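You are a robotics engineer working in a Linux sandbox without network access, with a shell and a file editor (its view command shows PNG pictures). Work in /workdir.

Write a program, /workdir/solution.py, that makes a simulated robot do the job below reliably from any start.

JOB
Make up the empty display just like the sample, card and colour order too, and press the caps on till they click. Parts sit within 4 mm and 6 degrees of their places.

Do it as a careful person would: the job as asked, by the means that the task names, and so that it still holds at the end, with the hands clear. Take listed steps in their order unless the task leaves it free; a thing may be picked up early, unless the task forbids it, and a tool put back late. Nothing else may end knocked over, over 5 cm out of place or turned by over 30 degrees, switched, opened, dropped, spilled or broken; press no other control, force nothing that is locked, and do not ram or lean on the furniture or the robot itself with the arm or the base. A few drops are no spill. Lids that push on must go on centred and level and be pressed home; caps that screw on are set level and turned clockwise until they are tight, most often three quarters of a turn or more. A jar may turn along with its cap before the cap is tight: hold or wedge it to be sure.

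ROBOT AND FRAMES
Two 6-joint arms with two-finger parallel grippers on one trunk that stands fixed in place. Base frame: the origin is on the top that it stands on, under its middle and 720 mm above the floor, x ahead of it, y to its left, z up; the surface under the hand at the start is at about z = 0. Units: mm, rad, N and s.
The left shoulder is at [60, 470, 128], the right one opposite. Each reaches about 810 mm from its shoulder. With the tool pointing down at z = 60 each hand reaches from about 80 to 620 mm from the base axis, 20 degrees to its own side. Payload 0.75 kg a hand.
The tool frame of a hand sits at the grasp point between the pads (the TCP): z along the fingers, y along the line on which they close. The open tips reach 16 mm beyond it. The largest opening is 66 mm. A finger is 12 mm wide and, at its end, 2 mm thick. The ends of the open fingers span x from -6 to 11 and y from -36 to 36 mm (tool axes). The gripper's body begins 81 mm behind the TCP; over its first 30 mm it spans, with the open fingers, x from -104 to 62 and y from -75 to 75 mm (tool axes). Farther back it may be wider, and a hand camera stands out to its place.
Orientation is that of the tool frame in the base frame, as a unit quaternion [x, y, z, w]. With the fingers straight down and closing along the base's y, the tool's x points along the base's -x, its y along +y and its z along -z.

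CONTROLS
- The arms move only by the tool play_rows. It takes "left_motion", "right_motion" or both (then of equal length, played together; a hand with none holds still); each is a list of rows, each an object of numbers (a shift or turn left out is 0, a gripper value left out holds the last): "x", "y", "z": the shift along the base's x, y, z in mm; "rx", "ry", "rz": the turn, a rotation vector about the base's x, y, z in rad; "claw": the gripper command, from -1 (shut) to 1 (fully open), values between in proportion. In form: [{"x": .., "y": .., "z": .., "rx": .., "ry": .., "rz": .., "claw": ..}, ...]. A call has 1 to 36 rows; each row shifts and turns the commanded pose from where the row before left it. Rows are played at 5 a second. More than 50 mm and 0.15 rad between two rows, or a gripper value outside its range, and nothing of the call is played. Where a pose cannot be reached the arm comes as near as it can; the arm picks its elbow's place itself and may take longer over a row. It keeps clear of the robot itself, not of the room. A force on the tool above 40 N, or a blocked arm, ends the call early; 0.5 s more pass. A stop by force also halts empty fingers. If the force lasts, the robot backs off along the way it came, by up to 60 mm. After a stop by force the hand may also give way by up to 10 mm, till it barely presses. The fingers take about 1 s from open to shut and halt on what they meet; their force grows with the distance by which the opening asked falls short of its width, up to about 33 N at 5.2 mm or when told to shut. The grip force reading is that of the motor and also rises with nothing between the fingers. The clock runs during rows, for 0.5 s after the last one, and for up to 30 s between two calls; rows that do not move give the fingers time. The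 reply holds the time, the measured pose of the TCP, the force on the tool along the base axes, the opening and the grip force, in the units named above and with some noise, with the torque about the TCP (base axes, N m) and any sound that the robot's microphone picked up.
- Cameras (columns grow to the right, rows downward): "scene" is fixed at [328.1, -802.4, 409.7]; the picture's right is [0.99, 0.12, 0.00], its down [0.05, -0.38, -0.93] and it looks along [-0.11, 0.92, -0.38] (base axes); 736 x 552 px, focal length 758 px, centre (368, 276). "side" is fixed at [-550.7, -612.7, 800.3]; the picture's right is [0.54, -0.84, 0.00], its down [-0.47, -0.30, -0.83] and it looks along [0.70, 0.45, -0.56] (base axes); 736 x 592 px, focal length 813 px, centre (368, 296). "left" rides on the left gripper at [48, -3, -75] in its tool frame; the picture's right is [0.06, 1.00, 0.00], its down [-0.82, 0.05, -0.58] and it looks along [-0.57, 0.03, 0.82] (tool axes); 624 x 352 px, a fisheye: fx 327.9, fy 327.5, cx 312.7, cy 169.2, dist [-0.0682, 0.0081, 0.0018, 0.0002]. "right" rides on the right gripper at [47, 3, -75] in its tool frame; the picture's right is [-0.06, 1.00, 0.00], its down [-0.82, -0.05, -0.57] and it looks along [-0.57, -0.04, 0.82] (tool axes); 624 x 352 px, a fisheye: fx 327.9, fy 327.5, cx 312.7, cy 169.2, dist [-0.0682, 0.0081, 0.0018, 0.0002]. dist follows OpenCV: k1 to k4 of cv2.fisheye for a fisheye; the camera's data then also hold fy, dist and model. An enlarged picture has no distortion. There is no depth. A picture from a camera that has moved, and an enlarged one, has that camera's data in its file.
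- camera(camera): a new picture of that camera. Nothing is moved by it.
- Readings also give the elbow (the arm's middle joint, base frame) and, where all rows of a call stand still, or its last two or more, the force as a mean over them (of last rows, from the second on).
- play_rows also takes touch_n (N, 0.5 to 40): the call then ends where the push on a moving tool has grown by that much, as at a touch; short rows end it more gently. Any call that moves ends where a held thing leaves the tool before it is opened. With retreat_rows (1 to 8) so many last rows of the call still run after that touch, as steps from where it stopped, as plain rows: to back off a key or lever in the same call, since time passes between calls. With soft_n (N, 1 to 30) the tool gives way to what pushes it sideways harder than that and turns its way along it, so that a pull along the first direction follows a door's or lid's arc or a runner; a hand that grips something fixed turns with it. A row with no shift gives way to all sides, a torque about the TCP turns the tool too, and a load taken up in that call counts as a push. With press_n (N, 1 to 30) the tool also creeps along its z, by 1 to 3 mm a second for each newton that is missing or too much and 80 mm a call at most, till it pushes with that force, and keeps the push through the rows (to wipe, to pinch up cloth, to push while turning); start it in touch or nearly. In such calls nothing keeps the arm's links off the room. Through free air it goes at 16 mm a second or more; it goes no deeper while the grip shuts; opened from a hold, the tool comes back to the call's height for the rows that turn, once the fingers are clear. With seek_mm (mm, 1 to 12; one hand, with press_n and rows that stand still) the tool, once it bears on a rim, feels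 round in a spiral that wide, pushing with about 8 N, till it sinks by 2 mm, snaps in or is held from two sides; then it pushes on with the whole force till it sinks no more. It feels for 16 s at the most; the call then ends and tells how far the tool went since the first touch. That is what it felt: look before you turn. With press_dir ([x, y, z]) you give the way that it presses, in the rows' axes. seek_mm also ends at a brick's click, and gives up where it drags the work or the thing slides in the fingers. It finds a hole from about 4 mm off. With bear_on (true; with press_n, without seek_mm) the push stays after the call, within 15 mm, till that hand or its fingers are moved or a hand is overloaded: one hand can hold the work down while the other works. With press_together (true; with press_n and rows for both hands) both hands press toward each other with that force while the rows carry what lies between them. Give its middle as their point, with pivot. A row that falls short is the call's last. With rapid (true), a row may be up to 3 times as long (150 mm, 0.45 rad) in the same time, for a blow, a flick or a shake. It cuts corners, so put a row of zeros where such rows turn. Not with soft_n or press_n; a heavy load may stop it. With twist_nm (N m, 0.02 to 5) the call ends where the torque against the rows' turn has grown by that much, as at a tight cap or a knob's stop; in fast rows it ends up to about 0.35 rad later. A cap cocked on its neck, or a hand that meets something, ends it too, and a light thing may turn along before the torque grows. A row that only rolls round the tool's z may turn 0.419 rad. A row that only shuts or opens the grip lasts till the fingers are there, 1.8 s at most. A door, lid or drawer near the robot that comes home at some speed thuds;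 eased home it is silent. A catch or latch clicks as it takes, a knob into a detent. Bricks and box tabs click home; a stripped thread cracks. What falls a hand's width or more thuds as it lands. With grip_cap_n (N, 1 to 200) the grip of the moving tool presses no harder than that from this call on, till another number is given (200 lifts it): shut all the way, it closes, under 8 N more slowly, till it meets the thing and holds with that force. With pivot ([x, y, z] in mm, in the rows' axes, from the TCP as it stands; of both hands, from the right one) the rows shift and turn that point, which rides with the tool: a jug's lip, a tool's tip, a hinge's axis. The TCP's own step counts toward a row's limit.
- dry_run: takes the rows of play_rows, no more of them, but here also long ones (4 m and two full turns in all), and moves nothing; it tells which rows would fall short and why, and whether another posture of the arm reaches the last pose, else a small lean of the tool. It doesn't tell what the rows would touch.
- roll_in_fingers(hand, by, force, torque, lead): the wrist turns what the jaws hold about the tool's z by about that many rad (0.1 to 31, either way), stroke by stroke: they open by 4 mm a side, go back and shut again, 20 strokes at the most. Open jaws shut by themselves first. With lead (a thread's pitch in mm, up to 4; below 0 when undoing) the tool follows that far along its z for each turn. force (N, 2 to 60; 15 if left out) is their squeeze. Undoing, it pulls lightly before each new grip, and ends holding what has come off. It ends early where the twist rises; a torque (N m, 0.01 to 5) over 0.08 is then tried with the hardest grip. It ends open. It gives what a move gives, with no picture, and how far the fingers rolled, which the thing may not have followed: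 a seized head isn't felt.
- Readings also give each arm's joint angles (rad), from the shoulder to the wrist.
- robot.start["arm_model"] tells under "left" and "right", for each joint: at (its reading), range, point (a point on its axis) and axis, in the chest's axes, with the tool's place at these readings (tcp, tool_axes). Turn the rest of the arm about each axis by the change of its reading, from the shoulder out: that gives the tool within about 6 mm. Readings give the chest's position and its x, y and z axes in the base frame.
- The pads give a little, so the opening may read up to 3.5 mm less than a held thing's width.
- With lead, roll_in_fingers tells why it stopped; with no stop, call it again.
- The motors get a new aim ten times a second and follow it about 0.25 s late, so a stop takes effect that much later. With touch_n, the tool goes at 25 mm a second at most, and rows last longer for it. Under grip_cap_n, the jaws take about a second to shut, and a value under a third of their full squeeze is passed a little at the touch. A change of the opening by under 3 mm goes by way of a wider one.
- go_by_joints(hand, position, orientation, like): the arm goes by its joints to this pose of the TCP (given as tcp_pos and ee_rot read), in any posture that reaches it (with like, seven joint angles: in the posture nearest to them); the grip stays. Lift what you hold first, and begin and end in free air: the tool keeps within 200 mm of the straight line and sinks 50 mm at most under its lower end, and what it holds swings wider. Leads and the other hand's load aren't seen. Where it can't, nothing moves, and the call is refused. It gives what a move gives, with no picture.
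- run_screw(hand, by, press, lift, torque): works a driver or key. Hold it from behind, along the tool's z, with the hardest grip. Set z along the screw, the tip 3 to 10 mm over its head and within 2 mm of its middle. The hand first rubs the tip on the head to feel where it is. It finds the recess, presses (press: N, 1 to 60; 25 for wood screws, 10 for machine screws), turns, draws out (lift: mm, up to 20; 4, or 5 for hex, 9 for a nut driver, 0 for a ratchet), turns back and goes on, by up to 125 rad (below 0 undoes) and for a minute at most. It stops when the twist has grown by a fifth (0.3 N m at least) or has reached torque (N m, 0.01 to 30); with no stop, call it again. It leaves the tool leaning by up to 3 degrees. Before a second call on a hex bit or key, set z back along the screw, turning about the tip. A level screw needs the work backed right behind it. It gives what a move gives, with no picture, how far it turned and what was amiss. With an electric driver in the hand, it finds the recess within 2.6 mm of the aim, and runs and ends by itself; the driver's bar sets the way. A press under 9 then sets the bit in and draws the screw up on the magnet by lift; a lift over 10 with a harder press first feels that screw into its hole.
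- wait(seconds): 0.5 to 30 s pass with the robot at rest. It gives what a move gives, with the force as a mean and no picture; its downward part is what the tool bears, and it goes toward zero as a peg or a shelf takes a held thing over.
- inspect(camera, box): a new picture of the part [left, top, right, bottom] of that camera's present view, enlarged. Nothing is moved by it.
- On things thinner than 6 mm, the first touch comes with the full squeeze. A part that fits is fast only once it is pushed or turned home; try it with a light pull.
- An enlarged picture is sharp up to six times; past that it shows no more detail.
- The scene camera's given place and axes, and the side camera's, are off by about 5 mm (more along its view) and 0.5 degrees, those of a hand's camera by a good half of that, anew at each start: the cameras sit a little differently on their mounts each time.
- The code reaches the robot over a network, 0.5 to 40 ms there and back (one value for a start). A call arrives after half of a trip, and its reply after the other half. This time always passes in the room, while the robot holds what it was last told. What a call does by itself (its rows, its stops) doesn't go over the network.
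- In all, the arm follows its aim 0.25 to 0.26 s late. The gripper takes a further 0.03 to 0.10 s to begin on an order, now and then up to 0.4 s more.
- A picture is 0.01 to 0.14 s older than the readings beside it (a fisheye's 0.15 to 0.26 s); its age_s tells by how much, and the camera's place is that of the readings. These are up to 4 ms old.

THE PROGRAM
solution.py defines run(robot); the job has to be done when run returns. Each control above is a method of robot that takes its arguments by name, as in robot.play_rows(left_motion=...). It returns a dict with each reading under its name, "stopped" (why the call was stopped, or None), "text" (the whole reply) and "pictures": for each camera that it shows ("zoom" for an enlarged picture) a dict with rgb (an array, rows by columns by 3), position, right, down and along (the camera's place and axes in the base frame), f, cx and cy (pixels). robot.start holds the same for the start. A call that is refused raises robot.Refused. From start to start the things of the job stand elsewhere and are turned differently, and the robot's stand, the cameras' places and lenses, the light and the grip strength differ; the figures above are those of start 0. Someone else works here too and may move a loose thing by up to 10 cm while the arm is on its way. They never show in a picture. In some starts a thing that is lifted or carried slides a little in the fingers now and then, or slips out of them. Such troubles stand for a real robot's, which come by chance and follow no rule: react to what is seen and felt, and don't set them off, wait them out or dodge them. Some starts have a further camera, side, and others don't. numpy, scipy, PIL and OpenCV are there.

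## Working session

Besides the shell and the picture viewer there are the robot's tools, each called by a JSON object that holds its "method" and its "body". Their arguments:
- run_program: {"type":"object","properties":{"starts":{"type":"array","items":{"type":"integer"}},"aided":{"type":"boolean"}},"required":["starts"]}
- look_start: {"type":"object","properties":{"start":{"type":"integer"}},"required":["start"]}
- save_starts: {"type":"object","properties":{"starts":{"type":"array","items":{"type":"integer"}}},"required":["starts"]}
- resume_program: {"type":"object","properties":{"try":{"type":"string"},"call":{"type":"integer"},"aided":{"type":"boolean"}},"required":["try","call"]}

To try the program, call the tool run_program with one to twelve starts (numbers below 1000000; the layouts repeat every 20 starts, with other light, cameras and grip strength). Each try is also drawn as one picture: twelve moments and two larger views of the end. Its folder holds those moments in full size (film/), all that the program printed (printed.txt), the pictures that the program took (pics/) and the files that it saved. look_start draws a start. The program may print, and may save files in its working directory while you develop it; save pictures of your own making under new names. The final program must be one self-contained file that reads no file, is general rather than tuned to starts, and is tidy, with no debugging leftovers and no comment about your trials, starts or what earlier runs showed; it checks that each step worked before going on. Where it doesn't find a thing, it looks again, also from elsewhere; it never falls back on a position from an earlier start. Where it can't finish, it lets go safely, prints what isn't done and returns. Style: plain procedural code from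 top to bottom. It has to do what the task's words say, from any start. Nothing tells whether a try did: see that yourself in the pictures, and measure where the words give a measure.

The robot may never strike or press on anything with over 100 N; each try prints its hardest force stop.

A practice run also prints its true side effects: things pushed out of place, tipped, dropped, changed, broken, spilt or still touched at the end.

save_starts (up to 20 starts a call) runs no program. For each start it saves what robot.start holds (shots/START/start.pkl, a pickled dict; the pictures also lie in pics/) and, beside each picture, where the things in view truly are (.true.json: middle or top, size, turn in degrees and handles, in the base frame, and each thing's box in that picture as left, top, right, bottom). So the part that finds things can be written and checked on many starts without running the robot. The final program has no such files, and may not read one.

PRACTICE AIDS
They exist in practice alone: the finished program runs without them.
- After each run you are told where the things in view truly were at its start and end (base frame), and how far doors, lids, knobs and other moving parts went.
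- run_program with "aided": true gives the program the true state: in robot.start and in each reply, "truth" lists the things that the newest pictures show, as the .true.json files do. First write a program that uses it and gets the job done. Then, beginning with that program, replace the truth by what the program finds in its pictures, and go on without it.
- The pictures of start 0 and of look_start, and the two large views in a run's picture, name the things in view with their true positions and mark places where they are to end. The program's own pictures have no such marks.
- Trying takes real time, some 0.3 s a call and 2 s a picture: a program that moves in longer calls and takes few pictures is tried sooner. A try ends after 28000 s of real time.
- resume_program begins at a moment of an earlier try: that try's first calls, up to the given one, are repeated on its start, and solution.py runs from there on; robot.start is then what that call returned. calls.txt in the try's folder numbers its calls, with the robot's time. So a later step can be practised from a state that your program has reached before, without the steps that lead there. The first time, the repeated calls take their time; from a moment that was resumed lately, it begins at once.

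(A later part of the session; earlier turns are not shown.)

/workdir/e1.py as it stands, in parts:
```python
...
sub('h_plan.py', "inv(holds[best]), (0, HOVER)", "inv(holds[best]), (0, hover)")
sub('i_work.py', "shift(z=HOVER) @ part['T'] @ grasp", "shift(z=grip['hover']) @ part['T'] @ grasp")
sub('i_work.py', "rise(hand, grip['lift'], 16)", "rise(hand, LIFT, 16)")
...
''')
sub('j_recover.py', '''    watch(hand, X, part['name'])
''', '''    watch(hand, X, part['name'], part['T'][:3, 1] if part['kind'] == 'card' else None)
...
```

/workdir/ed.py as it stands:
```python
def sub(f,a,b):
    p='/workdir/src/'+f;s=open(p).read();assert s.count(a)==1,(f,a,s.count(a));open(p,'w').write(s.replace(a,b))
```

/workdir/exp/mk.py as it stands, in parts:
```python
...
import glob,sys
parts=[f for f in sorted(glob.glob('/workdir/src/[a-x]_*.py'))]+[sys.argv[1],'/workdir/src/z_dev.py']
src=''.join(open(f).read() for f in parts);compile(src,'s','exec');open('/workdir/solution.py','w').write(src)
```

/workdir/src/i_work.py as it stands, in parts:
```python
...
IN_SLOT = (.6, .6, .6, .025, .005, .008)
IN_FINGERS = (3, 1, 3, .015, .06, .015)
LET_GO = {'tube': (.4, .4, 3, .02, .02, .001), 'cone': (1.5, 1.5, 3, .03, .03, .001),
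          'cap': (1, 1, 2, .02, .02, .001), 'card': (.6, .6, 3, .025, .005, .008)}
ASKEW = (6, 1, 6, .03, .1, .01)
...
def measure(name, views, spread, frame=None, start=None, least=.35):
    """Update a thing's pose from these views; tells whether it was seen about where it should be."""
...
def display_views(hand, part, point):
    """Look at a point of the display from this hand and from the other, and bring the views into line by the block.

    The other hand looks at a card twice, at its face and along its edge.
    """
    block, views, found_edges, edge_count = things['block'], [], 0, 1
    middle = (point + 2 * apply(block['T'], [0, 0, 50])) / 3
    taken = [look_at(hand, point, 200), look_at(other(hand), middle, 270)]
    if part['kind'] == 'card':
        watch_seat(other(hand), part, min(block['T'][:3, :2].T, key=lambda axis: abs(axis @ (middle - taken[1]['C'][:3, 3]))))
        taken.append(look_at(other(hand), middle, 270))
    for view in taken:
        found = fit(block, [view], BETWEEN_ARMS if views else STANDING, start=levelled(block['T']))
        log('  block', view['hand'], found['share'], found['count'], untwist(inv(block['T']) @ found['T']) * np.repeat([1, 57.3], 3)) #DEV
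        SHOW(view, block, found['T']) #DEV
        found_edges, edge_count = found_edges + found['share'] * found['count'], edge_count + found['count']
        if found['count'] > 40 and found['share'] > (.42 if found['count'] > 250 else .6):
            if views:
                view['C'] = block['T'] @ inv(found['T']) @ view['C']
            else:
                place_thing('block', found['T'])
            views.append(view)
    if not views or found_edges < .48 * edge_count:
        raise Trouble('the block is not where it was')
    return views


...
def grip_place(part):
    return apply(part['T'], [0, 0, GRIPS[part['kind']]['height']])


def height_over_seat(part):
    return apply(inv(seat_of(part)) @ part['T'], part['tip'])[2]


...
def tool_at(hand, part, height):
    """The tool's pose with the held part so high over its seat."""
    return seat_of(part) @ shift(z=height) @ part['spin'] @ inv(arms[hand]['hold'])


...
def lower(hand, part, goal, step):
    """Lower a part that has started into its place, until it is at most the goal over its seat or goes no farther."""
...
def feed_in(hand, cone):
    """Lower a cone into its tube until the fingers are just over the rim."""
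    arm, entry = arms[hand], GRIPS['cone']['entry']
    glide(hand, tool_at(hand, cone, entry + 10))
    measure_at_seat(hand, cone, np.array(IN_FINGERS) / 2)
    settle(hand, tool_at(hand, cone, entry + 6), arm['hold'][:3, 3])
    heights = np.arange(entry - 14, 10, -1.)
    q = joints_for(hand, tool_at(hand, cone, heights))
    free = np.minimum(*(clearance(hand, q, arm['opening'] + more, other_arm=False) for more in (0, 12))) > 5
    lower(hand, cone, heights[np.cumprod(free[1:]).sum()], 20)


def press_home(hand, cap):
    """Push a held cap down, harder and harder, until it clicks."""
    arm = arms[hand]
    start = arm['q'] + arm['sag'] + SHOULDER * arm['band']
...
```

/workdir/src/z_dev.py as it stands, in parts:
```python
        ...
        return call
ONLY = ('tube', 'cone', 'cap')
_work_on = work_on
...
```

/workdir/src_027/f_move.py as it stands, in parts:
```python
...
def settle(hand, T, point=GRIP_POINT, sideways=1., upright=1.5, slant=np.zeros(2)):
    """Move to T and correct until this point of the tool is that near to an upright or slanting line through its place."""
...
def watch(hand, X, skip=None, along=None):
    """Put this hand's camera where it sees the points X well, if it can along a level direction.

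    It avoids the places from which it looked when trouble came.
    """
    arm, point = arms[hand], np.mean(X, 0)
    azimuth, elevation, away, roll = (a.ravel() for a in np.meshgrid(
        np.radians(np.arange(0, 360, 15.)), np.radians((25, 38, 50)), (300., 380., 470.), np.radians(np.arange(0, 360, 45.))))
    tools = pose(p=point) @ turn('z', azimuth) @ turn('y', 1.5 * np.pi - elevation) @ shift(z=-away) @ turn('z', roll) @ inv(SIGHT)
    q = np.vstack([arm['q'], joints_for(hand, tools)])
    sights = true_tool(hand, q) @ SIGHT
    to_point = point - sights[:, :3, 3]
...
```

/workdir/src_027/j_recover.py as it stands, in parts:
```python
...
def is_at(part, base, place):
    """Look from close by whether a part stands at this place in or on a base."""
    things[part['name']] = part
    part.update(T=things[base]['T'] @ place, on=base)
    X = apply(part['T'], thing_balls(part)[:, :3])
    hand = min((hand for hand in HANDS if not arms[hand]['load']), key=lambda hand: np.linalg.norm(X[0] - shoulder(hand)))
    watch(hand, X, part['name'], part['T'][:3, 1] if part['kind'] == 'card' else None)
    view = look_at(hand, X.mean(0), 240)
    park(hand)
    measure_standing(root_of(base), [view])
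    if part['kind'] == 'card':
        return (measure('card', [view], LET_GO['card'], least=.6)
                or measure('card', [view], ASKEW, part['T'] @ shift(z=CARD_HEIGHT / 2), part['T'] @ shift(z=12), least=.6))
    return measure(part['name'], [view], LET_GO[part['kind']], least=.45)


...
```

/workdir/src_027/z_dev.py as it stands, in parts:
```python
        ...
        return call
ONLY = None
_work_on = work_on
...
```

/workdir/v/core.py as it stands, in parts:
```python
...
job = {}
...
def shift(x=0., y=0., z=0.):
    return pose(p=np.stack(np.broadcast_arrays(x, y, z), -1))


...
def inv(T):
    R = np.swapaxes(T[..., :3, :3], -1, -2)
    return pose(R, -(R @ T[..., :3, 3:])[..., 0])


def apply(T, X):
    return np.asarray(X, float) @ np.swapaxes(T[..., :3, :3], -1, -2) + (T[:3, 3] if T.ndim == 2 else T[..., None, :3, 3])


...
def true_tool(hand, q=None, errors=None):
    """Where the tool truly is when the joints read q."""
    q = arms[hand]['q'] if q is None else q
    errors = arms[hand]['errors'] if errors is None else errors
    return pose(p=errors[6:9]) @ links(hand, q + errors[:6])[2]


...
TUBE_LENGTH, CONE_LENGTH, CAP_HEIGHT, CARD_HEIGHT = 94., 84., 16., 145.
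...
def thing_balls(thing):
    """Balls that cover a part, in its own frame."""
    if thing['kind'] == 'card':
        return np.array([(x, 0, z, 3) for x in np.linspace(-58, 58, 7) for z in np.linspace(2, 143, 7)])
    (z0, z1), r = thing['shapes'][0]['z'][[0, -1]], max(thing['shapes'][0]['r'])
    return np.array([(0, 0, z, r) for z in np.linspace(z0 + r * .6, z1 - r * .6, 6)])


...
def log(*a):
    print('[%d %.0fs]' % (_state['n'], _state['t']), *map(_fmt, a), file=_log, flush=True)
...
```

```bash
cd /workdir && cat > e_now.py <<'EOF'
from ed import sub
sub('i_work.py', """    lower(hand, cone, heights[np.cumprod(free[1:]).sum()], 20)
""", """    lower(hand, cone, heights[np.cumprod(free[1:]).sum()], 20)
    views = display_views(hand, cone, grip_place(cone))
    if measure(cone['name'], views, IN_TUBE, cone['T'] @ shift(z=CONE_LENGTH / 2), least=.5):
        arm['hold'] = inv(true_tool(hand)) @ cone['T']
    settle(hand, tool_at(hand, cone, height_over_seat(cone)), apply(arm['hold'], [0, 0, CONE_LENGTH / 2]), .6, 3)
""")
sub('i_work.py', '''"""Lower a cone into its tube until the fingers are just over the rim."""''', '''"""Lower a cone into its tube until the fingers are just over the rim, and centre it there."""''')
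sub('i_work.py', """IN_FINGERS = (""", """IN_TUBE = (1.5, 1.5, 1, .008, .008, .001)
IN_FINGERS = (""")
sub('j_recover.py', """    if part['kind'] == 'card':
        return (measure('card', [view], LET_GO['card'], least=.6)
                or measure('card', [view], ASKEW, part['T'] @ shift(z=CARD_HEIGHT / 2), part['T'] @ shift(z=12), least=.6))
    return measure(part['name'], [view], LET_GO[part['kind']], least=.45)
""", """    seen = measure(part['name'], [view], LET_GO[part['kind']], least=.6 if card else .45)
    if card and not seen:
        seen = measure('card', [view], ASKEW, part['T'] @ shift(z=CARD_HEIGHT / 2), part['T'] @ shift(z=12), least=.6)
    if not seen:
        job['poor views'].append(view['C'][:3, 3])
    return seen
""")
sub('j_recover.py', "    X = apply(part['T'], thing_balls(part)[:, :3])\n", "    X, card = apply(part['T'], thing_balls(part)[:, :3]), part['kind'] == 'card'\n")
sub('j_recover.py', "part['T'][:3, 1] if part['kind'] == 'card' else None)", "part['T'][:3, 1] if card else None)")
sub('f_move.py', "It avoids the places from which it looked when trouble came.", "It avoids the places from which it looked in vain.")
sub('z_dev.py', "ONLY = ('tube', 'cone', 'cap')", "ONLY = None")
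EOF
python3 e_now.py && python3 build.py && cp -r src src_029
```

```text
1841 lines
```

{"method": "run_program", "body": {"starts": [36106,29147,41111,42112,43113,44114,45115,46116,47117,48118,49119,50126]}}

```text
start 36106: the program ran to its end; ended at 921 s after 564 calls; force stops 0; side effects: none; picture: runs/029_start36106/film.png
truly, at the start (base frame, mm): display block middle [452.0, 16.0, 17.0], turned -88.0 degrees; header card middle [440.0, 253.0, 79.0], turned -72.0 degrees; clear tube middle [238.0, 179.0, 52.0], turned -90.0 degrees; brown cone middle [341.0, -68.0, 48.0], turned -85.0 degrees; clear tube middle [238.0, 129.0, 52.0], turned -90.0 degrees; pink cone middle [291.0, -72.0, 48.0], turned -85.0 degrees; clear tube middle [288.0, 178.0, 52.0], turned -90.0 degrees; white cone middle [345.0, -118.0, 48.0], turned -85.0 degrees; clear tube middle [288.0, 128.0, 52.0], turned -90.0 degrees; green cone middle [295.0, -122.0, 48.0], turned -85.0 degrees; brown cap middle [149.0, 70.0, 8.0], turned -129.0 degrees; pink cap middle [424.0, -150.0, 8.0], turned 116.0 degrees; white cap middle [497.0, -243.0, 8.0], turned 102.0 degrees; green cap middle [217.0, -14.0, 8.0], turned 54.0 degrees; cone rack middle [318.0, -95.0, 14.0], turned -85.0 degrees; tube rack middle [263.0, 154.0, 15.0], turned -90.0 degrees
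truly, at the end (base frame, mm): display block middle [451.0, 16.0, 17.0], turned -88.0 degrees; header card middle [477.0, 17.0, 81.0], turned -88.0 degrees; clear tube middle [433.0, 85.0, 55.0], turned -80.0 degrees; brown cone middle [432.0, 85.0, 54.0], turned -71.0 degrees; clear tube middle [434.0, 39.0, 55.0], turned 29.0 degrees; pink cone middle [435.0, 40.0, 54.0], turned -53.0 degrees; clear tube middle [435.0, -8.0, 55.0], turned 116.0 degrees; white cone middle [434.0, -7.0, 54.0], turned 179.0 degrees; clear tube middle [438.0, -53.0, 55.0], turned -112.0 degrees; green cone middle [437.0, -53.0, 54.0], turned 144.0 degrees; brown cap middle [433.0, 85.0, 97.0], turned 0.0 degrees; pink cap middle [434.0, 39.0, 97.0], turned 45.0 degrees; white cap middle [435.0, -8.0, 97.0], turned -95.0 degrees; green cap middle [438.0, -53.0, 97.0], turned -106.0 degrees; card holder middle [438.0, 252.0, 12.0], turned -72.0 degrees
The display is made up.

start 29147: the program ran to its end; ended at 1000 s after 644 calls; force stops 0; side effects: none; picture: runs/029_start29147/film.png
truly, at the start (base frame, mm): display block middle [237.0, -13.0, 17.0], turned 178.0 degrees; header card middle [434.0, 231.0, 79.0], turned -114.0 degrees; clear tube middle [188.0, 146.0, 52.0], turned -93.0 degrees; brown cone middle [435.0, -161.0, 48.0], turned -93.0 degrees; clear tube middle [185.0, 96.0, 52.0], turned -93.0 degrees; pink cone middle [385.0, -158.0, 48.0], turned -93.0 degrees; clear tube middle [238.0, 144.0, 52.0], turned -93.0 degrees; white cone middle [432.0, -211.0, 48.0], turned -93.0 degrees; clear tube middle [235.0, 94.0, 52.0], turned -93.0 degrees; green cone middle [382.0, -208.0, 48.0], turned -93.0 degrees; brown cap middle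 [403.0, 58.0, 8.0], turned -14.0 degrees; pink cap middle [213.0, -100.0, 8.0], turned -65.0 degrees; white cap middle [244.0, -253.0, 8.0], turned 135.0 degrees; green cap middle [347.0, 114.0, 8.0], turned 127.0 degrees; tube rack middle [212.0, 120.0, 15.0], turned -93.0 degrees; card holder middle [432.0, 232.0, 12.0], turned -114.0 degrees
truly, at the end (base frame, mm): display block middle [236.0, -12.0, 17.0], turned 178.0 degrees; header card middle [234.0, -42.0, 81.0], turned 178.0 degrees; clear tube middle [306.0, 1.0, 55.0], turned -92.0 degrees; brown cone middle [306.0, 0.0, 54.0], turned 44.0 degrees; clear tube middle [259.0, 3.0, 55.0], turned -57.0 degrees; pink cone middle [259.0, 3.0, 54.0], turned 54.0 degrees; clear tube middle [214.0, 5.0, 55.0], turned 172.0 degrees; white cone middle [214.0, 5.0, 54.0], turned 83.0 degrees; clear tube middle [168.0, 7.0, 55.0], turned -94.0 degrees; green cone middle [168.0, 6.0, 54.0], turned 61.0 degrees; brown cap middle [306.0, 1.0, 97.0], turned -107.0 degrees; pink cap middle [259.0, 3.0, 97.0], turned -112.0 degrees; white cap middle [214.0, 5.0, 97.0], turned -136.0 degrees; green cap middle [168.0, 7.0, 97.0], turned 143.0 degrees; card holder middle [429.0, 234.0, 12.0], turned -114.0 degrees
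The display is made up.

start 41111: the program ran to its end; ended at 909 s after 555 calls; force stops 0; side effects: none; picture: runs/029_start41111/film.png
truly, at the start (base frame, mm): display block middle [397.0, -12.0, 17.0], turned 175.0 degrees; header card middle [462.0, 238.0, 79.0], turned -119.0 degrees; clear tube middle [258.0, 213.0, 52.0], turned -81.0 degrees; brown cone middle [336.0, -147.0, 48.0], turned -92.0 degrees; clear tube middle [266.0, 164.0, 52.0], turned -81.0 degrees; pink cone middle [286.0, -145.0, 48.0], turned -92.0 degrees; clear tube middle [308.0, 221.0, 52.0], turned -81.0 degrees; white cone middle [334.0, -197.0, 48.0], turned -92.0 degrees; clear tube middle [316.0, 172.0, 52.0], turned -81.0 degrees; green cone middle [284.0, -195.0, 48.0], turned -92.0 degrees; brown cap middle [283.0, 81.0, 8.0], turned 10.0 degrees; pink cap middle [219.0, -329.0, 8.0], turned 150.0 degrees; white cap middle [411.0, 132.0, 8.0], turned 35.0 degrees; green cap middle [149.0, -143.0, 8.0], turned -69.0 degrees; cone rack middle [310.0, -171.0, 14.0], turned -92.0 degrees; tube rack middle [287.0, 193.0, 15.0], turned -81.0 degrees
truly, at the end (base frame, mm): display block middle [397.0, -11.0, 17.0], turned 175.0 degrees; header card middle [394.0, -41.0, 81.0], turned 175.0 degrees; clear tube middle [467.0, -1.0, 55.0], turned 150.0 degrees; brown cone middle [466.0, -1.0, 54.0], turned 171.0 degrees; clear tube middle [422.0, 2.0, 55.0], turned 170.0 degrees; pink cone middle [421.0, 2.0, 54.0], turned 173.0 degrees; clear tube middle [375.0, 7.0, 55.0], turned 119.0 degrees; white cone middle [375.0, 7.0, 54.0], turned 135.0 degrees; clear tube middle [330.0, 10.0, 55.0], turned 123.0 degrees; green cone middle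 [330.0, 10.0, 54.0], turned 134.0 degrees; brown cap middle [467.0, -1.0, 97.0], turned -46.0 degrees; pink cap middle [422.0, 2.0, 97.0], turned 31.0 degrees; white cap middle [375.0, 7.0, 97.0], turned -12.0 degrees; green cap middle [330.0, 10.0, 97.0], turned 69.0 degrees; tube rack middle [285.0, 195.0, 15.0], turned -81.0 degrees
The display is made up.

start 42112: the program ran to its end; ended at 834 s after 541 calls; force stops 0; side effects: none; picture: runs/029_start42112/film.png
truly, at the start (base frame, mm): display block middle [239.0, -225.0, 17.0], turned -5.0 degrees; header card middle [438.0, 126.0, 79.0], turned -100.0 degrees; clear tube middle [298.0, 179.0, 52.0], turned -127.0 degrees; brown cone middle [453.0, -205.0, 48.0], turned -88.0 degrees; clear tube middle [268.0, 139.0, 52.0], turned -127.0 degrees; pink cone middle [403.0, -206.0, 48.0], turned -88.0 degrees; clear tube middle [338.0, 149.0, 52.0], turned -127.0 degrees; white cone middle [455.0, -255.0, 48.0], turned -88.0 degrees; clear tube middle [308.0, 109.0, 52.0], turned -127.0 degrees; green cone middle [405.0, -256.0, 48.0], turned -88.0 degrees; brown cap middle [331.0, -86.0, 8.0], turned 105.0 degrees; pink cap middle [357.0, -354.0, 8.0], turned -22.0 degrees; white cap middle [401.0, -118.0, 8.0], turned -90.0 degrees; green cap middle [579.0, -203.0, 8.0], turned 85.0 degrees; cone rack middle [429.0, -230.0, 14.0], turned -88.0 degrees; tube rack middle [303.0, 144.0, 15.0], turned -127.0 degrees
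truly, at the end (base frame, mm): display block middle [239.0, -225.0, 17.0], turned -5.0 degrees; header card middle [243.0, -196.0, 81.0], turned -5.0 degrees; clear tube middle [261.0, -243.0, 55.0], turned -28.0 degrees; brown cone middle [169.0, -235.0, 54.0], turned -44.0 degrees; clear tube middle [169.0, -235.0, 55.0], turned 93.0 degrees; pink cone middle [214.0, -239.0, 54.0], turned -54.0 degrees; clear tube middle [307.0, -246.0, 55.0], turned -57.0 degrees; white cone middle [260.0, -244.0, 54.0], turned -53.0 degrees; clear tube middle [215.0, -239.0, 55.0], turned 92.0 degrees; green cone middle [308.0, -246.0, 54.0], turned -69.0 degrees; brown cap middle [169.0, -235.0, 97.0], turned 116.0 degrees; pink cap middle [215.0, -239.0, 97.0], turned 141.0 degrees; white cap middle [261.0, -243.0, 97.0], turned -80.0 degrees; green cap middle [307.0, -246.0, 97.0], turned -41.0 degrees; cone rack middle [425.0, -232.0, 14.0], turned -89.0 degrees
The display is made up.

start 43113: the program ran to its end; ended at 1074 s after 643 calls; force stops 0; side effects: none; picture: runs/029_start43113/film.png
truly, at the start (base frame, mm): display block middle [214.0, 11.0, 17.0], turned -17.0 degrees; header card middle [464.0, 225.0, 79.0], turned -85.0 degrees; clear tube middle [298.0, 194.0, 52.0], turned -102.0 degrees; brown cone middle [454.0, -146.0, 48.0], turned -77.0 degrees; clear tube middle [288.0, 145.0, 52.0], turned -102.0 degrees; pink cone middle [405.0, -158.0, 48.0], turned -77.0 degrees; clear tube middle [347.0, 184.0, 52.0], turned -102.0 degrees; white cone middle [465.0, -195.0, 48.0], turned -77.0 degrees; clear tube middle [336.0, 135.0, 52.0], turned -102.0 degrees; green cone middle [417.0, -206.0, 48.0], turned -77.0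 degrees; brown cap middle [315.0, -188.0, 8.0], turned 64.0 degrees; pink cap middle [108.0, -285.0, 8.0], turned 89.0 degrees; white cap middle [440.0, 52.0, 8.0], turned 43.0 degrees; green cap middle [390.0, -300.0, 8.0], turned -5.0 degrees; tube rack middle [317.0, 164.0, 15.0], turned -102.0 degrees; cone rack middle [435.0, -176.0, 14.0], turned -77.0 degrees
truly, at the end (base frame, mm): display block middle [214.0, 11.0, 17.0], turned -17.0 degrees; header card middle [223.0, 36.0, 81.0], turned -17.0 degrees; clear tube middle [231.0, -11.0, 55.0], turned 98.0 degrees; brown cone middle [144.0, 16.0, 54.0], turned -29.0 degrees; clear tube middle [144.0, 16.0, 55.0], turned -150.0 degrees; pink cone middle [187.0, 2.0, 54.0], turned 98.0 degrees; clear tube middle [276.0, -25.0, 55.0], turned 97.0 degrees; white cone middle [231.0, -11.0, 54.0], turned 172.0 degrees; clear tube middle [188.0, 2.0, 55.0], turned 110.0 degrees; green cone middle [276.0, -25.0, 54.0], turned 112.0 degrees; brown cap middle [144.0, 16.0, 97.0], turned -102.0 degrees; pink cap middle [188.0, 2.0, 97.0], turned -104.0 degrees; white cap middle [231.0, -11.0, 97.0], turned -56.0 degrees; green cap middle [276.0, -25.0, 97.0], turned 171.0 degrees
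The display is made up.

start 44114: the program ran to its end; ended at 888 s after 556 calls; force stops 0; side effects: none; picture: runs/029_start44114/film.png
truly, at the start (base frame, mm): display block middle [178.0, 68.0, 17.0], turned -82.0 degrees; header card middle [488.0, 288.0, 79.0], turned -71.0 degrees; clear tube middle [336.0, 207.0, 52.0], turned -84.0 degrees; brown cone middle [428.0, -148.0, 48.0], turned -91.0 degrees; clear tube middle [341.0, 158.0, 52.0], turned -84.0 degrees; pink cone middle [378.0, -147.0, 48.0], turned -91.0 degrees; clear tube middle [386.0, 212.0, 52.0], turned -84.0 degrees; white cone middle [427.0, -198.0, 48.0], turned -91.0 degrees; clear tube middle [391.0, 162.0, 52.0], turned -84.0 degrees; green cone middle [377.0, -197.0, 48.0], turned -91.0 degrees; brown cap middle [490.0, -67.0, 8.0], turned -116.0 degrees; pink cap middle [270.0, -247.0, 8.0], turned 142.0 degrees; white cap middle [462.0, 157.0, 8.0], turned 50.0 degrees; green cap middle [82.0, -53.0, 8.0], turned 112.0 degrees; cone rack middle [403.0, -173.0, 14.0], turned -91.0 degrees; tube rack middle [363.0, 185.0, 15.0], turned -84.0 degrees
truly, at the end (base frame, mm): display block middle [178.0, 68.0, 17.0], turned -82.0 degrees; header card middle [208.0, 71.0, 81.0], turned -82.0 degrees; clear tube middle [153.0, 134.0, 55.0], turned -80.0 degrees; brown cone middle [154.0, 134.0, 54.0], turned -153.0 degrees; clear tube middle [159.0, 88.0, 55.0], turned -84.0 degrees; pink cone middle [158.0, 88.0, 54.0], turned -180.0 degrees; clear tube middle [166.0, 43.0, 55.0], turned -111.0 degrees; white cone middle [166.0, 43.0, 54.0], turned 143.0 degrees; clear tube middle [172.0, -3.0, 55.0], turned 90.0 degrees; green cone middle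 [172.0, -4.0, 54.0], turned 142.0 degrees; brown cap middle [153.0, 134.0, 97.0], turned -126.0 degrees; pink cap middle [159.0, 88.0, 97.0], turned -37.0 degrees; white cap middle [166.0, 43.0, 97.0], turned -160.0 degrees; green cap middle [172.0, -3.0, 97.0], turned 165.0 degrees; card holder middle [485.0, 288.0, 12.0], turned -71.0 degrees
The display is made up.

start 45115: the program ran to its end; ended at 889 s after 566 calls; force stops 0; side effects: none; picture: runs/029_start45115/film.png
truly, at the start (base frame, mm): display block middle [299.0, 52.0, 17.0], turned -100.0 degrees; header card middle [451.0, 233.0, 79.0], turned -110.0 degrees; clear tube middle [204.0, 305.0, 52.0], turned -70.0 degrees; brown cone middle [357.0, -179.0, 48.0], turned -123.0 degrees; clear tube middle [220.0, 258.0, 52.0], turned -70.0 degrees; pink cone middle [315.0, -152.0, 48.0], turned -123.0 degrees; clear tube middle [251.0, 322.0, 52.0], turned -70.0 degrees; white cone middle [330.0, -221.0, 48.0], turned -123.0 degrees; clear tube middle [268.0, 274.0, 52.0], turned -70.0 degrees; green cone middle [288.0, -194.0, 48.0], turned -123.0 degrees; brown cap middle [110.0, 61.0, 8.0], turned 124.0 degrees; pink cap middle [409.0, 55.0, 8.0], turned 35.0 degrees; white cap middle [494.0, -187.0, 8.0], turned 123.0 degrees; green cap middle [194.0, -101.0, 8.0], turned -173.0 degrees; cone rack middle [323.0, -187.0, 14.0], turned -123.0 degrees; card holder middle [449.0, 234.0, 12.0], turned -110.0 degrees
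truly, at the end (base frame, mm): display block middle [299.0, 52.0, 17.0], turned -100.0 degrees; header card middle [326.0, 47.0, 81.0], turned -100.0 degrees; clear tube middle [295.0, 122.0, 55.0], turned -70.0 degrees; brown cone middle [295.0, 122.0, 54.0], turned 163.0 degrees; clear tube middle [288.0, 77.0, 55.0], turned -77.0 degrees; pink cone middle [288.0, 77.0, 54.0], turned 112.0 degrees; clear tube middle [280.0, 31.0, 55.0], turned -108.0 degrees; white cone middle [280.0, 31.0, 54.0], turned 57.0 degrees; clear tube middle [271.0, -14.0, 55.0], turned 156.0 degrees; green cone middle [271.0, -15.0, 54.0], turned 31.0 degrees; brown cap middle [295.0, 122.0, 97.0], turned 112.0 degrees; pink cap middle [288.0, 77.0, 97.0], turned 12.0 degrees; white cap middle [280.0, 31.0, 97.0], turned 92.0 degrees; green cap middle [271.0, -14.0, 97.0], turned 54.0 degrees; tube rack middle [233.0, 293.0, 15.0], turned -71.0 degrees; cone rack middle [321.0, -188.0, 14.0], turned -123.0 degrees
The display is made up.

start 46116: the program ran to its end; ended at 852 s after 510 calls; force stops 0; side effects: none; picture: runs/029_start46116/film.png
truly, at the start (base frame, mm): display block middle [187.0, -13.0, 17.0], turned 141.0 degrees; header card middle [424.0, 199.0, 79.0], turned -114.0 degrees; clear tube middle [254.0, 215.0, 52.0], turned -104.0 degrees; brown cone middle [495.0, -244.0, 48.0], turned -125.0 degrees; clear tube middle [241.0, 167.0, 52.0], turned -104.0 degrees; pink cone middle [454.0, -215.0, 48.0], turned -125.0 degrees; clear tube middle [302.0, 203.0, 52.0], turned -104.0 degrees; white cone middle [466.0, -285.0, 48.0], turned -125.0 degrees; clear tube middle [290.0, 154.0, 52.0], turned -104.0 degrees; green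 cone middle [425.0, -256.0, 48.0], turned -125.0 degrees; brown cap middle [346.0, -91.0, 8.0], turned -133.0 degrees; pink cap middle [324.0, -146.0, 8.0], turned 116.0 degrees; white cap middle [436.0, -141.0, 8.0], turned -68.0 degrees; green cap middle [319.0, -239.0, 8.0], turned 79.0 degrees; cone rack middle [460.0, -250.0, 14.0], turned -125.0 degrees; tube rack middle [272.0, 185.0, 15.0], turned -104.0 degrees
truly, at the end (base frame, mm): display block middle [187.0, -13.0, 17.0], turned 141.0 degrees; header card middle [170.0, -34.0, 81.0], turned 141.0 degrees; clear tube middle [179.0, 13.0, 55.0], turned -111.0 degrees; brown cone middle [250.0, -45.0, 54.0], turned 33.0 degrees; clear tube middle [250.0, -45.0, 55.0], turned 23.0 degrees; pink cone middle [215.0, -16.0, 54.0], turned 55.0 degrees; clear tube middle [144.0, 42.0, 55.0], turned -104.0 degrees; white cone middle [179.0, 13.0, 54.0], turned 74.0 degrees; clear tube middle [215.0, -16.0, 55.0], turned 16.0 degrees; green cone middle [144.0, 43.0, 54.0], turned 63.0 degrees; brown cap middle [250.0, -45.0, 97.0], turned -128.0 degrees; pink cap middle [215.0, -16.0, 97.0], turned 163.0 degrees; white cap middle [179.0, 13.0, 97.0], turned 166.0 degrees; green cap middle [144.0, 42.0, 97.0], turned -162.0 degrees; tube rack middle [270.0, 186.0, 15.0], turned -104.0 degrees; cone rack middle [457.0, -251.0, 14.0], turned -125.0 degrees
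The display is made up.

start 47117: the program ran to its end; ended at 905 s after 566 calls; force stops 0; side effects: none; picture: runs/029_start47117/film.png
truly, at the start (base frame, mm): display block middle [243.0, 19.0, 17.0], turned -3.0 degrees; header card middle [440.0, 146.0, 79.0], turned -95.0 degrees; clear tube middle [185.0, 254.0, 52.0], turned -111.0 degrees; brown cone middle [322.0, -245.0, 48.0], turned -105.0 degrees; clear tube middle [167.0, 207.0, 52.0], turned -111.0 degrees; pink cone middle [274.0, -233.0, 48.0], turned -105.0 degrees; clear tube middle [232.0, 237.0, 52.0], turned -111.0 degrees; white cone middle [310.0, -294.0, 48.0], turned -105.0 degrees; clear tube middle [214.0, 190.0, 52.0], turned -111.0 degrees; green cone middle [261.0, -281.0, 48.0], turned -105.0 degrees; brown cap middle [58.0, 93.0, 8.0], turned -105.0 degrees; pink cap middle [50.0, -87.0, 8.0], turned 102.0 degrees; white cap middle [389.0, -97.0, 8.0], turned 169.0 degrees; green cap middle [179.0, -153.0, 8.0], turned -47.0 degrees; cone rack middle [292.0, -263.0, 14.0], turned -105.0 degrees; card holder middle [438.0, 146.0, 12.0], turned -95.0 degrees
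truly, at the end (base frame, mm): display block middle [243.0, 18.0, 17.0], turned -3.0 degrees; header card middle [244.0, 47.0, 81.0], turned -3.0 degrees; clear tube middle [264.0, 1.0, 55.0], turned 93.0 degrees; brown cone middle [172.0, 5.0, 54.0], turned 141.0 degrees; clear tube middle [173.0, 5.0, 55.0], turned -97.0 degrees; pink cone middle [219.0, 4.0, 54.0], turned 157.0 degrees; clear tube middle [310.0, -1.0, 55.0], turned 123.0 degrees; white cone middle [265.0, 1.0, 54.0], turned 136.0 degrees; clear tube middle [218.0, 4.0, 55.0], turned 112.0 degrees; green cone middle [309.0, -1.0, 54.0], turned 142.0 degrees; brown cap middle [173.0, 5.0, 97.0], turned 8.0 degrees; pink cap middle [218.0, 4.0, 97.0], turned 122.0 degrees; white cap middle [264.0, 1.0, 97.0], turned -153.0 degrees; green cap middle [310.0, -1.0, 97.0], turned 166.0 degrees; cone rack middle [291.0, -264.0, 14.0], turned -106.0 degrees; tube rack middle [193.0, 227.0, 15.0], turned -111.0 degrees
The display is made up.

start 48118: the program ran to its end; ended at 1031 s after 624 calls; force stops 0; side effects: none; picture: runs/029_start48118/film.png
truly, at the start (base frame, mm): display block middle [168.0, 14.0, 17.0], turned 145.0 degrees; header card middle [418.0, 242.0, 79.0], turned -84.0 degrees; clear tube middle [202.0, 236.0, 52.0], turned -74.0 degrees; brown cone middle [333.0, -148.0, 48.0], turned -80.0 degrees; clear tube middle [216.0, 188.0, 52.0], turned -74.0 degrees; pink cone middle [283.0, -157.0, 48.0], turned -80.0 degrees; clear tube middle [250.0, 250.0, 52.0], turned -74.0 degrees; white cone middle [341.0, -197.0, 48.0], turned -80.0 degrees; clear tube middle [264.0, 202.0, 52.0], turned -74.0 degrees; green cone middle [292.0, -206.0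, 48.0], turned -80.0 degrees; brown cap middle [181.0, -207.0, 8.0], turned 87.0 degrees; pink cap middle [422.0, -48.0, 8.0], turned -98.0 degrees; white cap middle [334.0, -63.0, 8.0], turned -52.0 degrees; green cap middle [214.0, -318.0, 8.0], turned 144.0 degrees; cone rack middle [312.0, -177.0, 14.0], turned -80.0 degrees; tube rack middle [233.0, 219.0, 15.0], turned -74.0 degrees
truly, at the end (base frame, mm): display block middle [167.0, 14.0, 17.0], turned 146.0 degrees; header card middle [152.0, -9.0, 81.0], turned 146.0 degrees; clear tube middle [233.0, -12.0, 55.0], turned 84.0 degrees; brown cone middle [233.0, -12.0, 54.0], turned -179.0 degrees; clear tube middle [196.0, 14.0, 55.0], turned -125.0 degrees; pink cone middle [196.0, 15.0, 54.0], turned 164.0 degrees; clear tube middle [158.0, 39.0, 55.0], turned -87.0 degrees; white cone middle [158.0, 40.0, 54.0], turned -175.0 degrees; clear tube middle [119.0, 66.0, 55.0], turned -95.0 degrees; green cone middle [119.0, 65.0, 54.0], turned 171.0 degrees; brown cap middle [233.0, -12.0, 97.0], turned -39.0 degrees; pink cap middle [196.0, 14.0, 97.0], turned -135.0 degrees; white cap middle [158.0, 39.0, 97.0], turned 167.0 degrees; green cap middle [119.0, 66.0, 97.0], turned 53.0 degrees; tube rack middle [228.0, 225.0, 15.0], turned -74.0 degrees; card holder middle [413.0, 242.0, 12.0], turned -84.0 degrees
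Looking again: the pink cap is not where it was.
The display is made up.

start 49119: the program ran to its end; ended at 882 s after 558 calls; force stops 0; side effects: none; picture: runs/029_start49119/film.png
truly, at the start (base frame, mm): display block middle [299.0, 94.0, 17.0], turned 178.0 degrees; header card middle [372.0, 297.0, 79.0], turned -83.0 degrees; clear tube middle [222.0, 336.0, 52.0], turned -72.0 degrees; brown cone middle [312.0, -123.0, 48.0], turned -67.0 degrees; clear tube middle [238.0, 289.0, 52.0], turned -72.0 degrees; pink cone middle [266.0, -142.0, 48.0], turned -67.0 degrees; clear tube middle [270.0, 352.0, 52.0], turned -72.0 degrees; white cone middle [332.0, -169.0, 48.0], turned -67.0 degrees; clear tube middle [285.0, 304.0, 52.0], turned -72.0 degrees; green cone middle [286.0, -188.0, 48.0], turned -67.0 degrees; brown cap middle [75.0, -134.0, 8.0], turned -89.0 degrees; pink cap middle [114.0, 118.0, 8.0], turned 108.0 degrees; white cap middle [328.0, -37.0, 8.0], turned -70.0 degrees; green cap middle [378.0, -33.0, 8.0], turned 18.0 degrees; card holder middle [369.0, 296.0, 12.0], turned -83.0 degrees; cone rack middle [299.0, -156.0, 14.0], turned -67.0 degrees
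truly, at the end (base frame, mm): display block middle [299.0, 94.0, 17.0], turned 178.0 degrees; header card middle [297.0, 66.0, 81.0], turned 178.0 degrees; clear tube middle [369.0, 108.0, 55.0], turned -7.0 degrees; brown cone middle [368.0, 108.0, 54.0], turned -36.0 degrees; clear tube middle [323.0, 109.0, 55.0], turned -31.0 degrees; pink cone middle [324.0, 110.0, 54.0], turned -52.0 degrees; clear tube middle [277.0, 111.0, 55.0], turned 128.0 degrees; white cone middle [278.0, 111.0, 54.0], turned -163.0 degrees; clear tube middle [231.0, 113.0, 55.0], turned -35.0 degrees; green cone middle [232.0, 113.0, 54.0], turned -168.0 degrees; brown cap middle [369.0, 108.0, 97.0], turned -46.0 degrees; pink cap middle [323.0, 109.0, 97.0], turned -117.0 degrees; white cap middle [277.0, 111.0, 97.0], turned 99.0 degrees; green cap middle [231.0, 113.0, 97.0], turned -155.0 degrees; tube rack middle [251.0, 323.0, 15.0], turned -72.0 degrees; card holder middle [370.0, 296.0, 12.0], turned -83.0 degrees
The display is made up.

start 50126: the program ran to its end; ended at 1002 s after 609 calls; force stops 0; side effects: none; picture: runs/029_start50126/film.png
truly, at the start (base frame, mm): display block middle [452.0, 16.0, 17.0], turned -88.0 degrees; header card middle [440.0, 253.0, 79.0], turned -72.0 degrees; clear tube middle [238.0, 179.0, 52.0], turned -90.0 degrees; brown cone middle [341.0, -68.0, 48.0], turned -85.0 degrees; clear tube middle [238.0, 129.0, 52.0], turned -90.0 degrees; pink cone middle [291.0, -72.0, 48.0], turned -85.0 degrees; clear tube middle [288.0, 178.0, 52.0], turned -90.0 degrees; white cone middle [345.0, -118.0, 48.0], turned -85.0 degrees; clear tube middle [288.0, 128.0, 52.0], turned -90.0 degrees; green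 cone middle [295.0, -122.0, 48.0], turned -85.0 degrees; brown cap middle [149.0, 70.0, 8.0], turned -129.0 degrees; pink cap middle [424.0, -149.0, 8.0], turned 116.0 degrees; white cap middle [497.0, -243.0, 8.0], turned 102.0 degrees; green cap middle [217.0, -14.0, 8.0], turned 54.0 degrees; tube rack middle [263.0, 154.0, 15.0], turned -90.0 degrees; cone rack middle [318.0, -95.0, 14.0], turned -85.0 degrees
truly, at the end (base frame, mm): display block middle [452.0, 16.0, 17.0], turned -88.0 degrees; header card middle [478.0, 17.0, 81.0], turned -88.0 degrees; clear tube middle [433.0, 84.0, 55.0], turned -68.0 degrees; brown cone middle [434.0, 84.0, 54.0], turned -71.0 degrees; clear tube middle [435.0, 38.0, 55.0], turned 39.0 degrees; pink cone middle [435.0, 37.0, 54.0], turned -74.0 degrees; clear tube middle [436.0, -8.0, 55.0], turned 121.0 degrees; white cone middle [435.0, -8.0, 54.0], turned 177.0 degrees; clear tube middle [438.0, -53.0, 55.0], turned -114.0 degrees; green cone middle [438.0, -53.0, 54.0], turned 141.0 degrees; brown cap middle [433.0, 84.0, 97.0], turned -87.0 degrees; pink cap middle [435.0, 38.0, 97.0], turned 29.0 degrees; white cap middle [436.0, -8.0, 97.0], turned 124.0 degrees; green cap middle [438.0, -53.0, 97.0], turned -107.0 degrees; card holder middle [437.0, 252.0, 12.0], turned -72.0 degrees
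Looking again: the pink cap is not where it was.
The display is made up.
```

```bash
cd /workdir && cat > t38.py <<'EOF'
import glob,re,sys,numpy as np,collections
n=collections.Counter();big=[]
for f in sorted(glob.glob('runs/0[12]*_start*/log.txt')):
    if f<'runs/017':continue
    first=False
    for l in open(f):
        if 'gripped' in l: first=True
        m=re.search(r'held (.*?) (\d\.\d\d) (\d+) \[(.*)\]',l)
        if m:
            v=np.array(m[4].split(),float);k=[x for x in('tube','cone','cap','card') if x in m[1]][0]
            if first: n[k]+=1
            if first and (np.linalg.norm(v[:3])>(12 if k=='card' else 7) or np.linalg.norm(v[3:])>5): big.append((f[5:-8],m[1],m[2],v.round(0).tolist()))
            first=False
        if 'slipped' in l or 'thud' in l: print(f,l.strip()[:120])
print(n)
for b in big: print(*b)
EOF
python3 t38.py; grep -h "TEXT" runs/02[5679]_start*/log.txt | sed 's/^\[[^]]*\] //; s/[0-9.-]\+/N/g' | sort | uniq -c | sort -rn | head -12 | cut -c1-220
```

```text
runs/019_start10/log.txt [66 149s] TEXT heard: thud
runs/019_start14/log.txt [68 151s] TEXT heard: thud
runs/019_start14/log.txt [82 186s] TEXT heard: thud
runs/019_start4/log.txt [65 153s] TEXT heard: thud
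runs/019_start4/log.txt [79 190s] TEXT heard: thud
runs/020_start10/log.txt [65 150s] TEXT heard: thud
runs/020_start10/log.txt [79 180s] TEXT heard: thud
runs/020_start10/log.txt [92 210s] TEXT heard: thud
runs/020_start10/log.txt [106 250s] TEXT heard: thud
runs/020_start10/log.txt [138 326s] TEXT heard: thud
runs/020_start10/log.txt [152 354s] TEXT heard: thud
runs/020_start14/log.txt [65 143s] TEXT heard: thud
runs/020_start14/log.txt [79 178s] TEXT heard: thud
runs/020_start14/log.txt [92 207s] TEXT heard: thud
runs/020_start14/log.txt [106 240s] TEXT heard: thud
runs/020_start14/log.txt [133 306s] TEXT heard: thud
runs/020_start14/log.txt [148 337s] TEXT heard: thud
runs/020_start4/log.txt [65 156s] TEXT heard: thud
runs/020_start4/log.txt [79 190s] TEXT heard: thud
runs/020_start4/log.txt [104 238s] TEXT heard: thud
runs/020_start4/log.txt [134 309s] TEXT heard: thud
runs/020_start4/log.txt [135 315s] TEXT heard: thud, thud
runs/023_start1040/log.txt [67 153s] TROUBLE the card has slipped out of the fingers
runs/026_start27141/log.txt [268 477s] TEXT heard: thud
runs/026_start27141/log.txt [714 1398s] TEXT heard: thud, thud, thud, thud
runs/026_start27141/log.txt [714 1398s] TROUBLE the white cap has slipped out of the fingers
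Counter({'tube': 384, 'cone': 384, 'cap': 382, 'card': 118})
017_start0 white cap 0.63 [0.0, -0.0, 3.0, 3.0, -5.0, 0.0]
018_start19 white cap 0.37 [-3.0, 3.0, -17.0, 5.0, 6.0, -0.0]
021_start23 tube 1 0.29 [-3.0, -10.0, -1.0, -5.0, 2.0, -0.0]
021_start26 tube 4 0.65 [0.0, 16.0, 3.0, 10.0, -0.0, -0.0]
021_start27 brown cone 0.62 [10.0, 19.0, 3.0, 13.0, -7.0, -0.0]
023_start1040 card 0.45 [-20.0, -1.0, 5.0, -0.0, 11.0, -0.0]
026_start25119 brown cap 0.80 [3.0, -1.0, -1.0, -2.0, -10.0, 0.0]
027_start36106 card 0.78 [-33.0, -1.0, -10.0, -1.0, 17.0, 0.0]
027_start39109 green cap 0.68 [1.0, 1.0, 1.0, -2.0, -8.0, 0.0]
028_start29147 white cap 0.65 [1.0, 1.0, -0.0, 9.0, -4.0, -0.0]
028_start30100 green cap 0.76 [1.0, 0.0, 1.0, -8.0, -2.0, 0.0]
    191 TEXT heard: snap
      1 TEXT left hand out of reach, approached as far as the arm can: row N (row N: joint N at its end (N is at the shoulder); short by N mm and N rad)
      1 TEXT heard: thud, thud, thud, thud
      1 TEXT heard: thud
```

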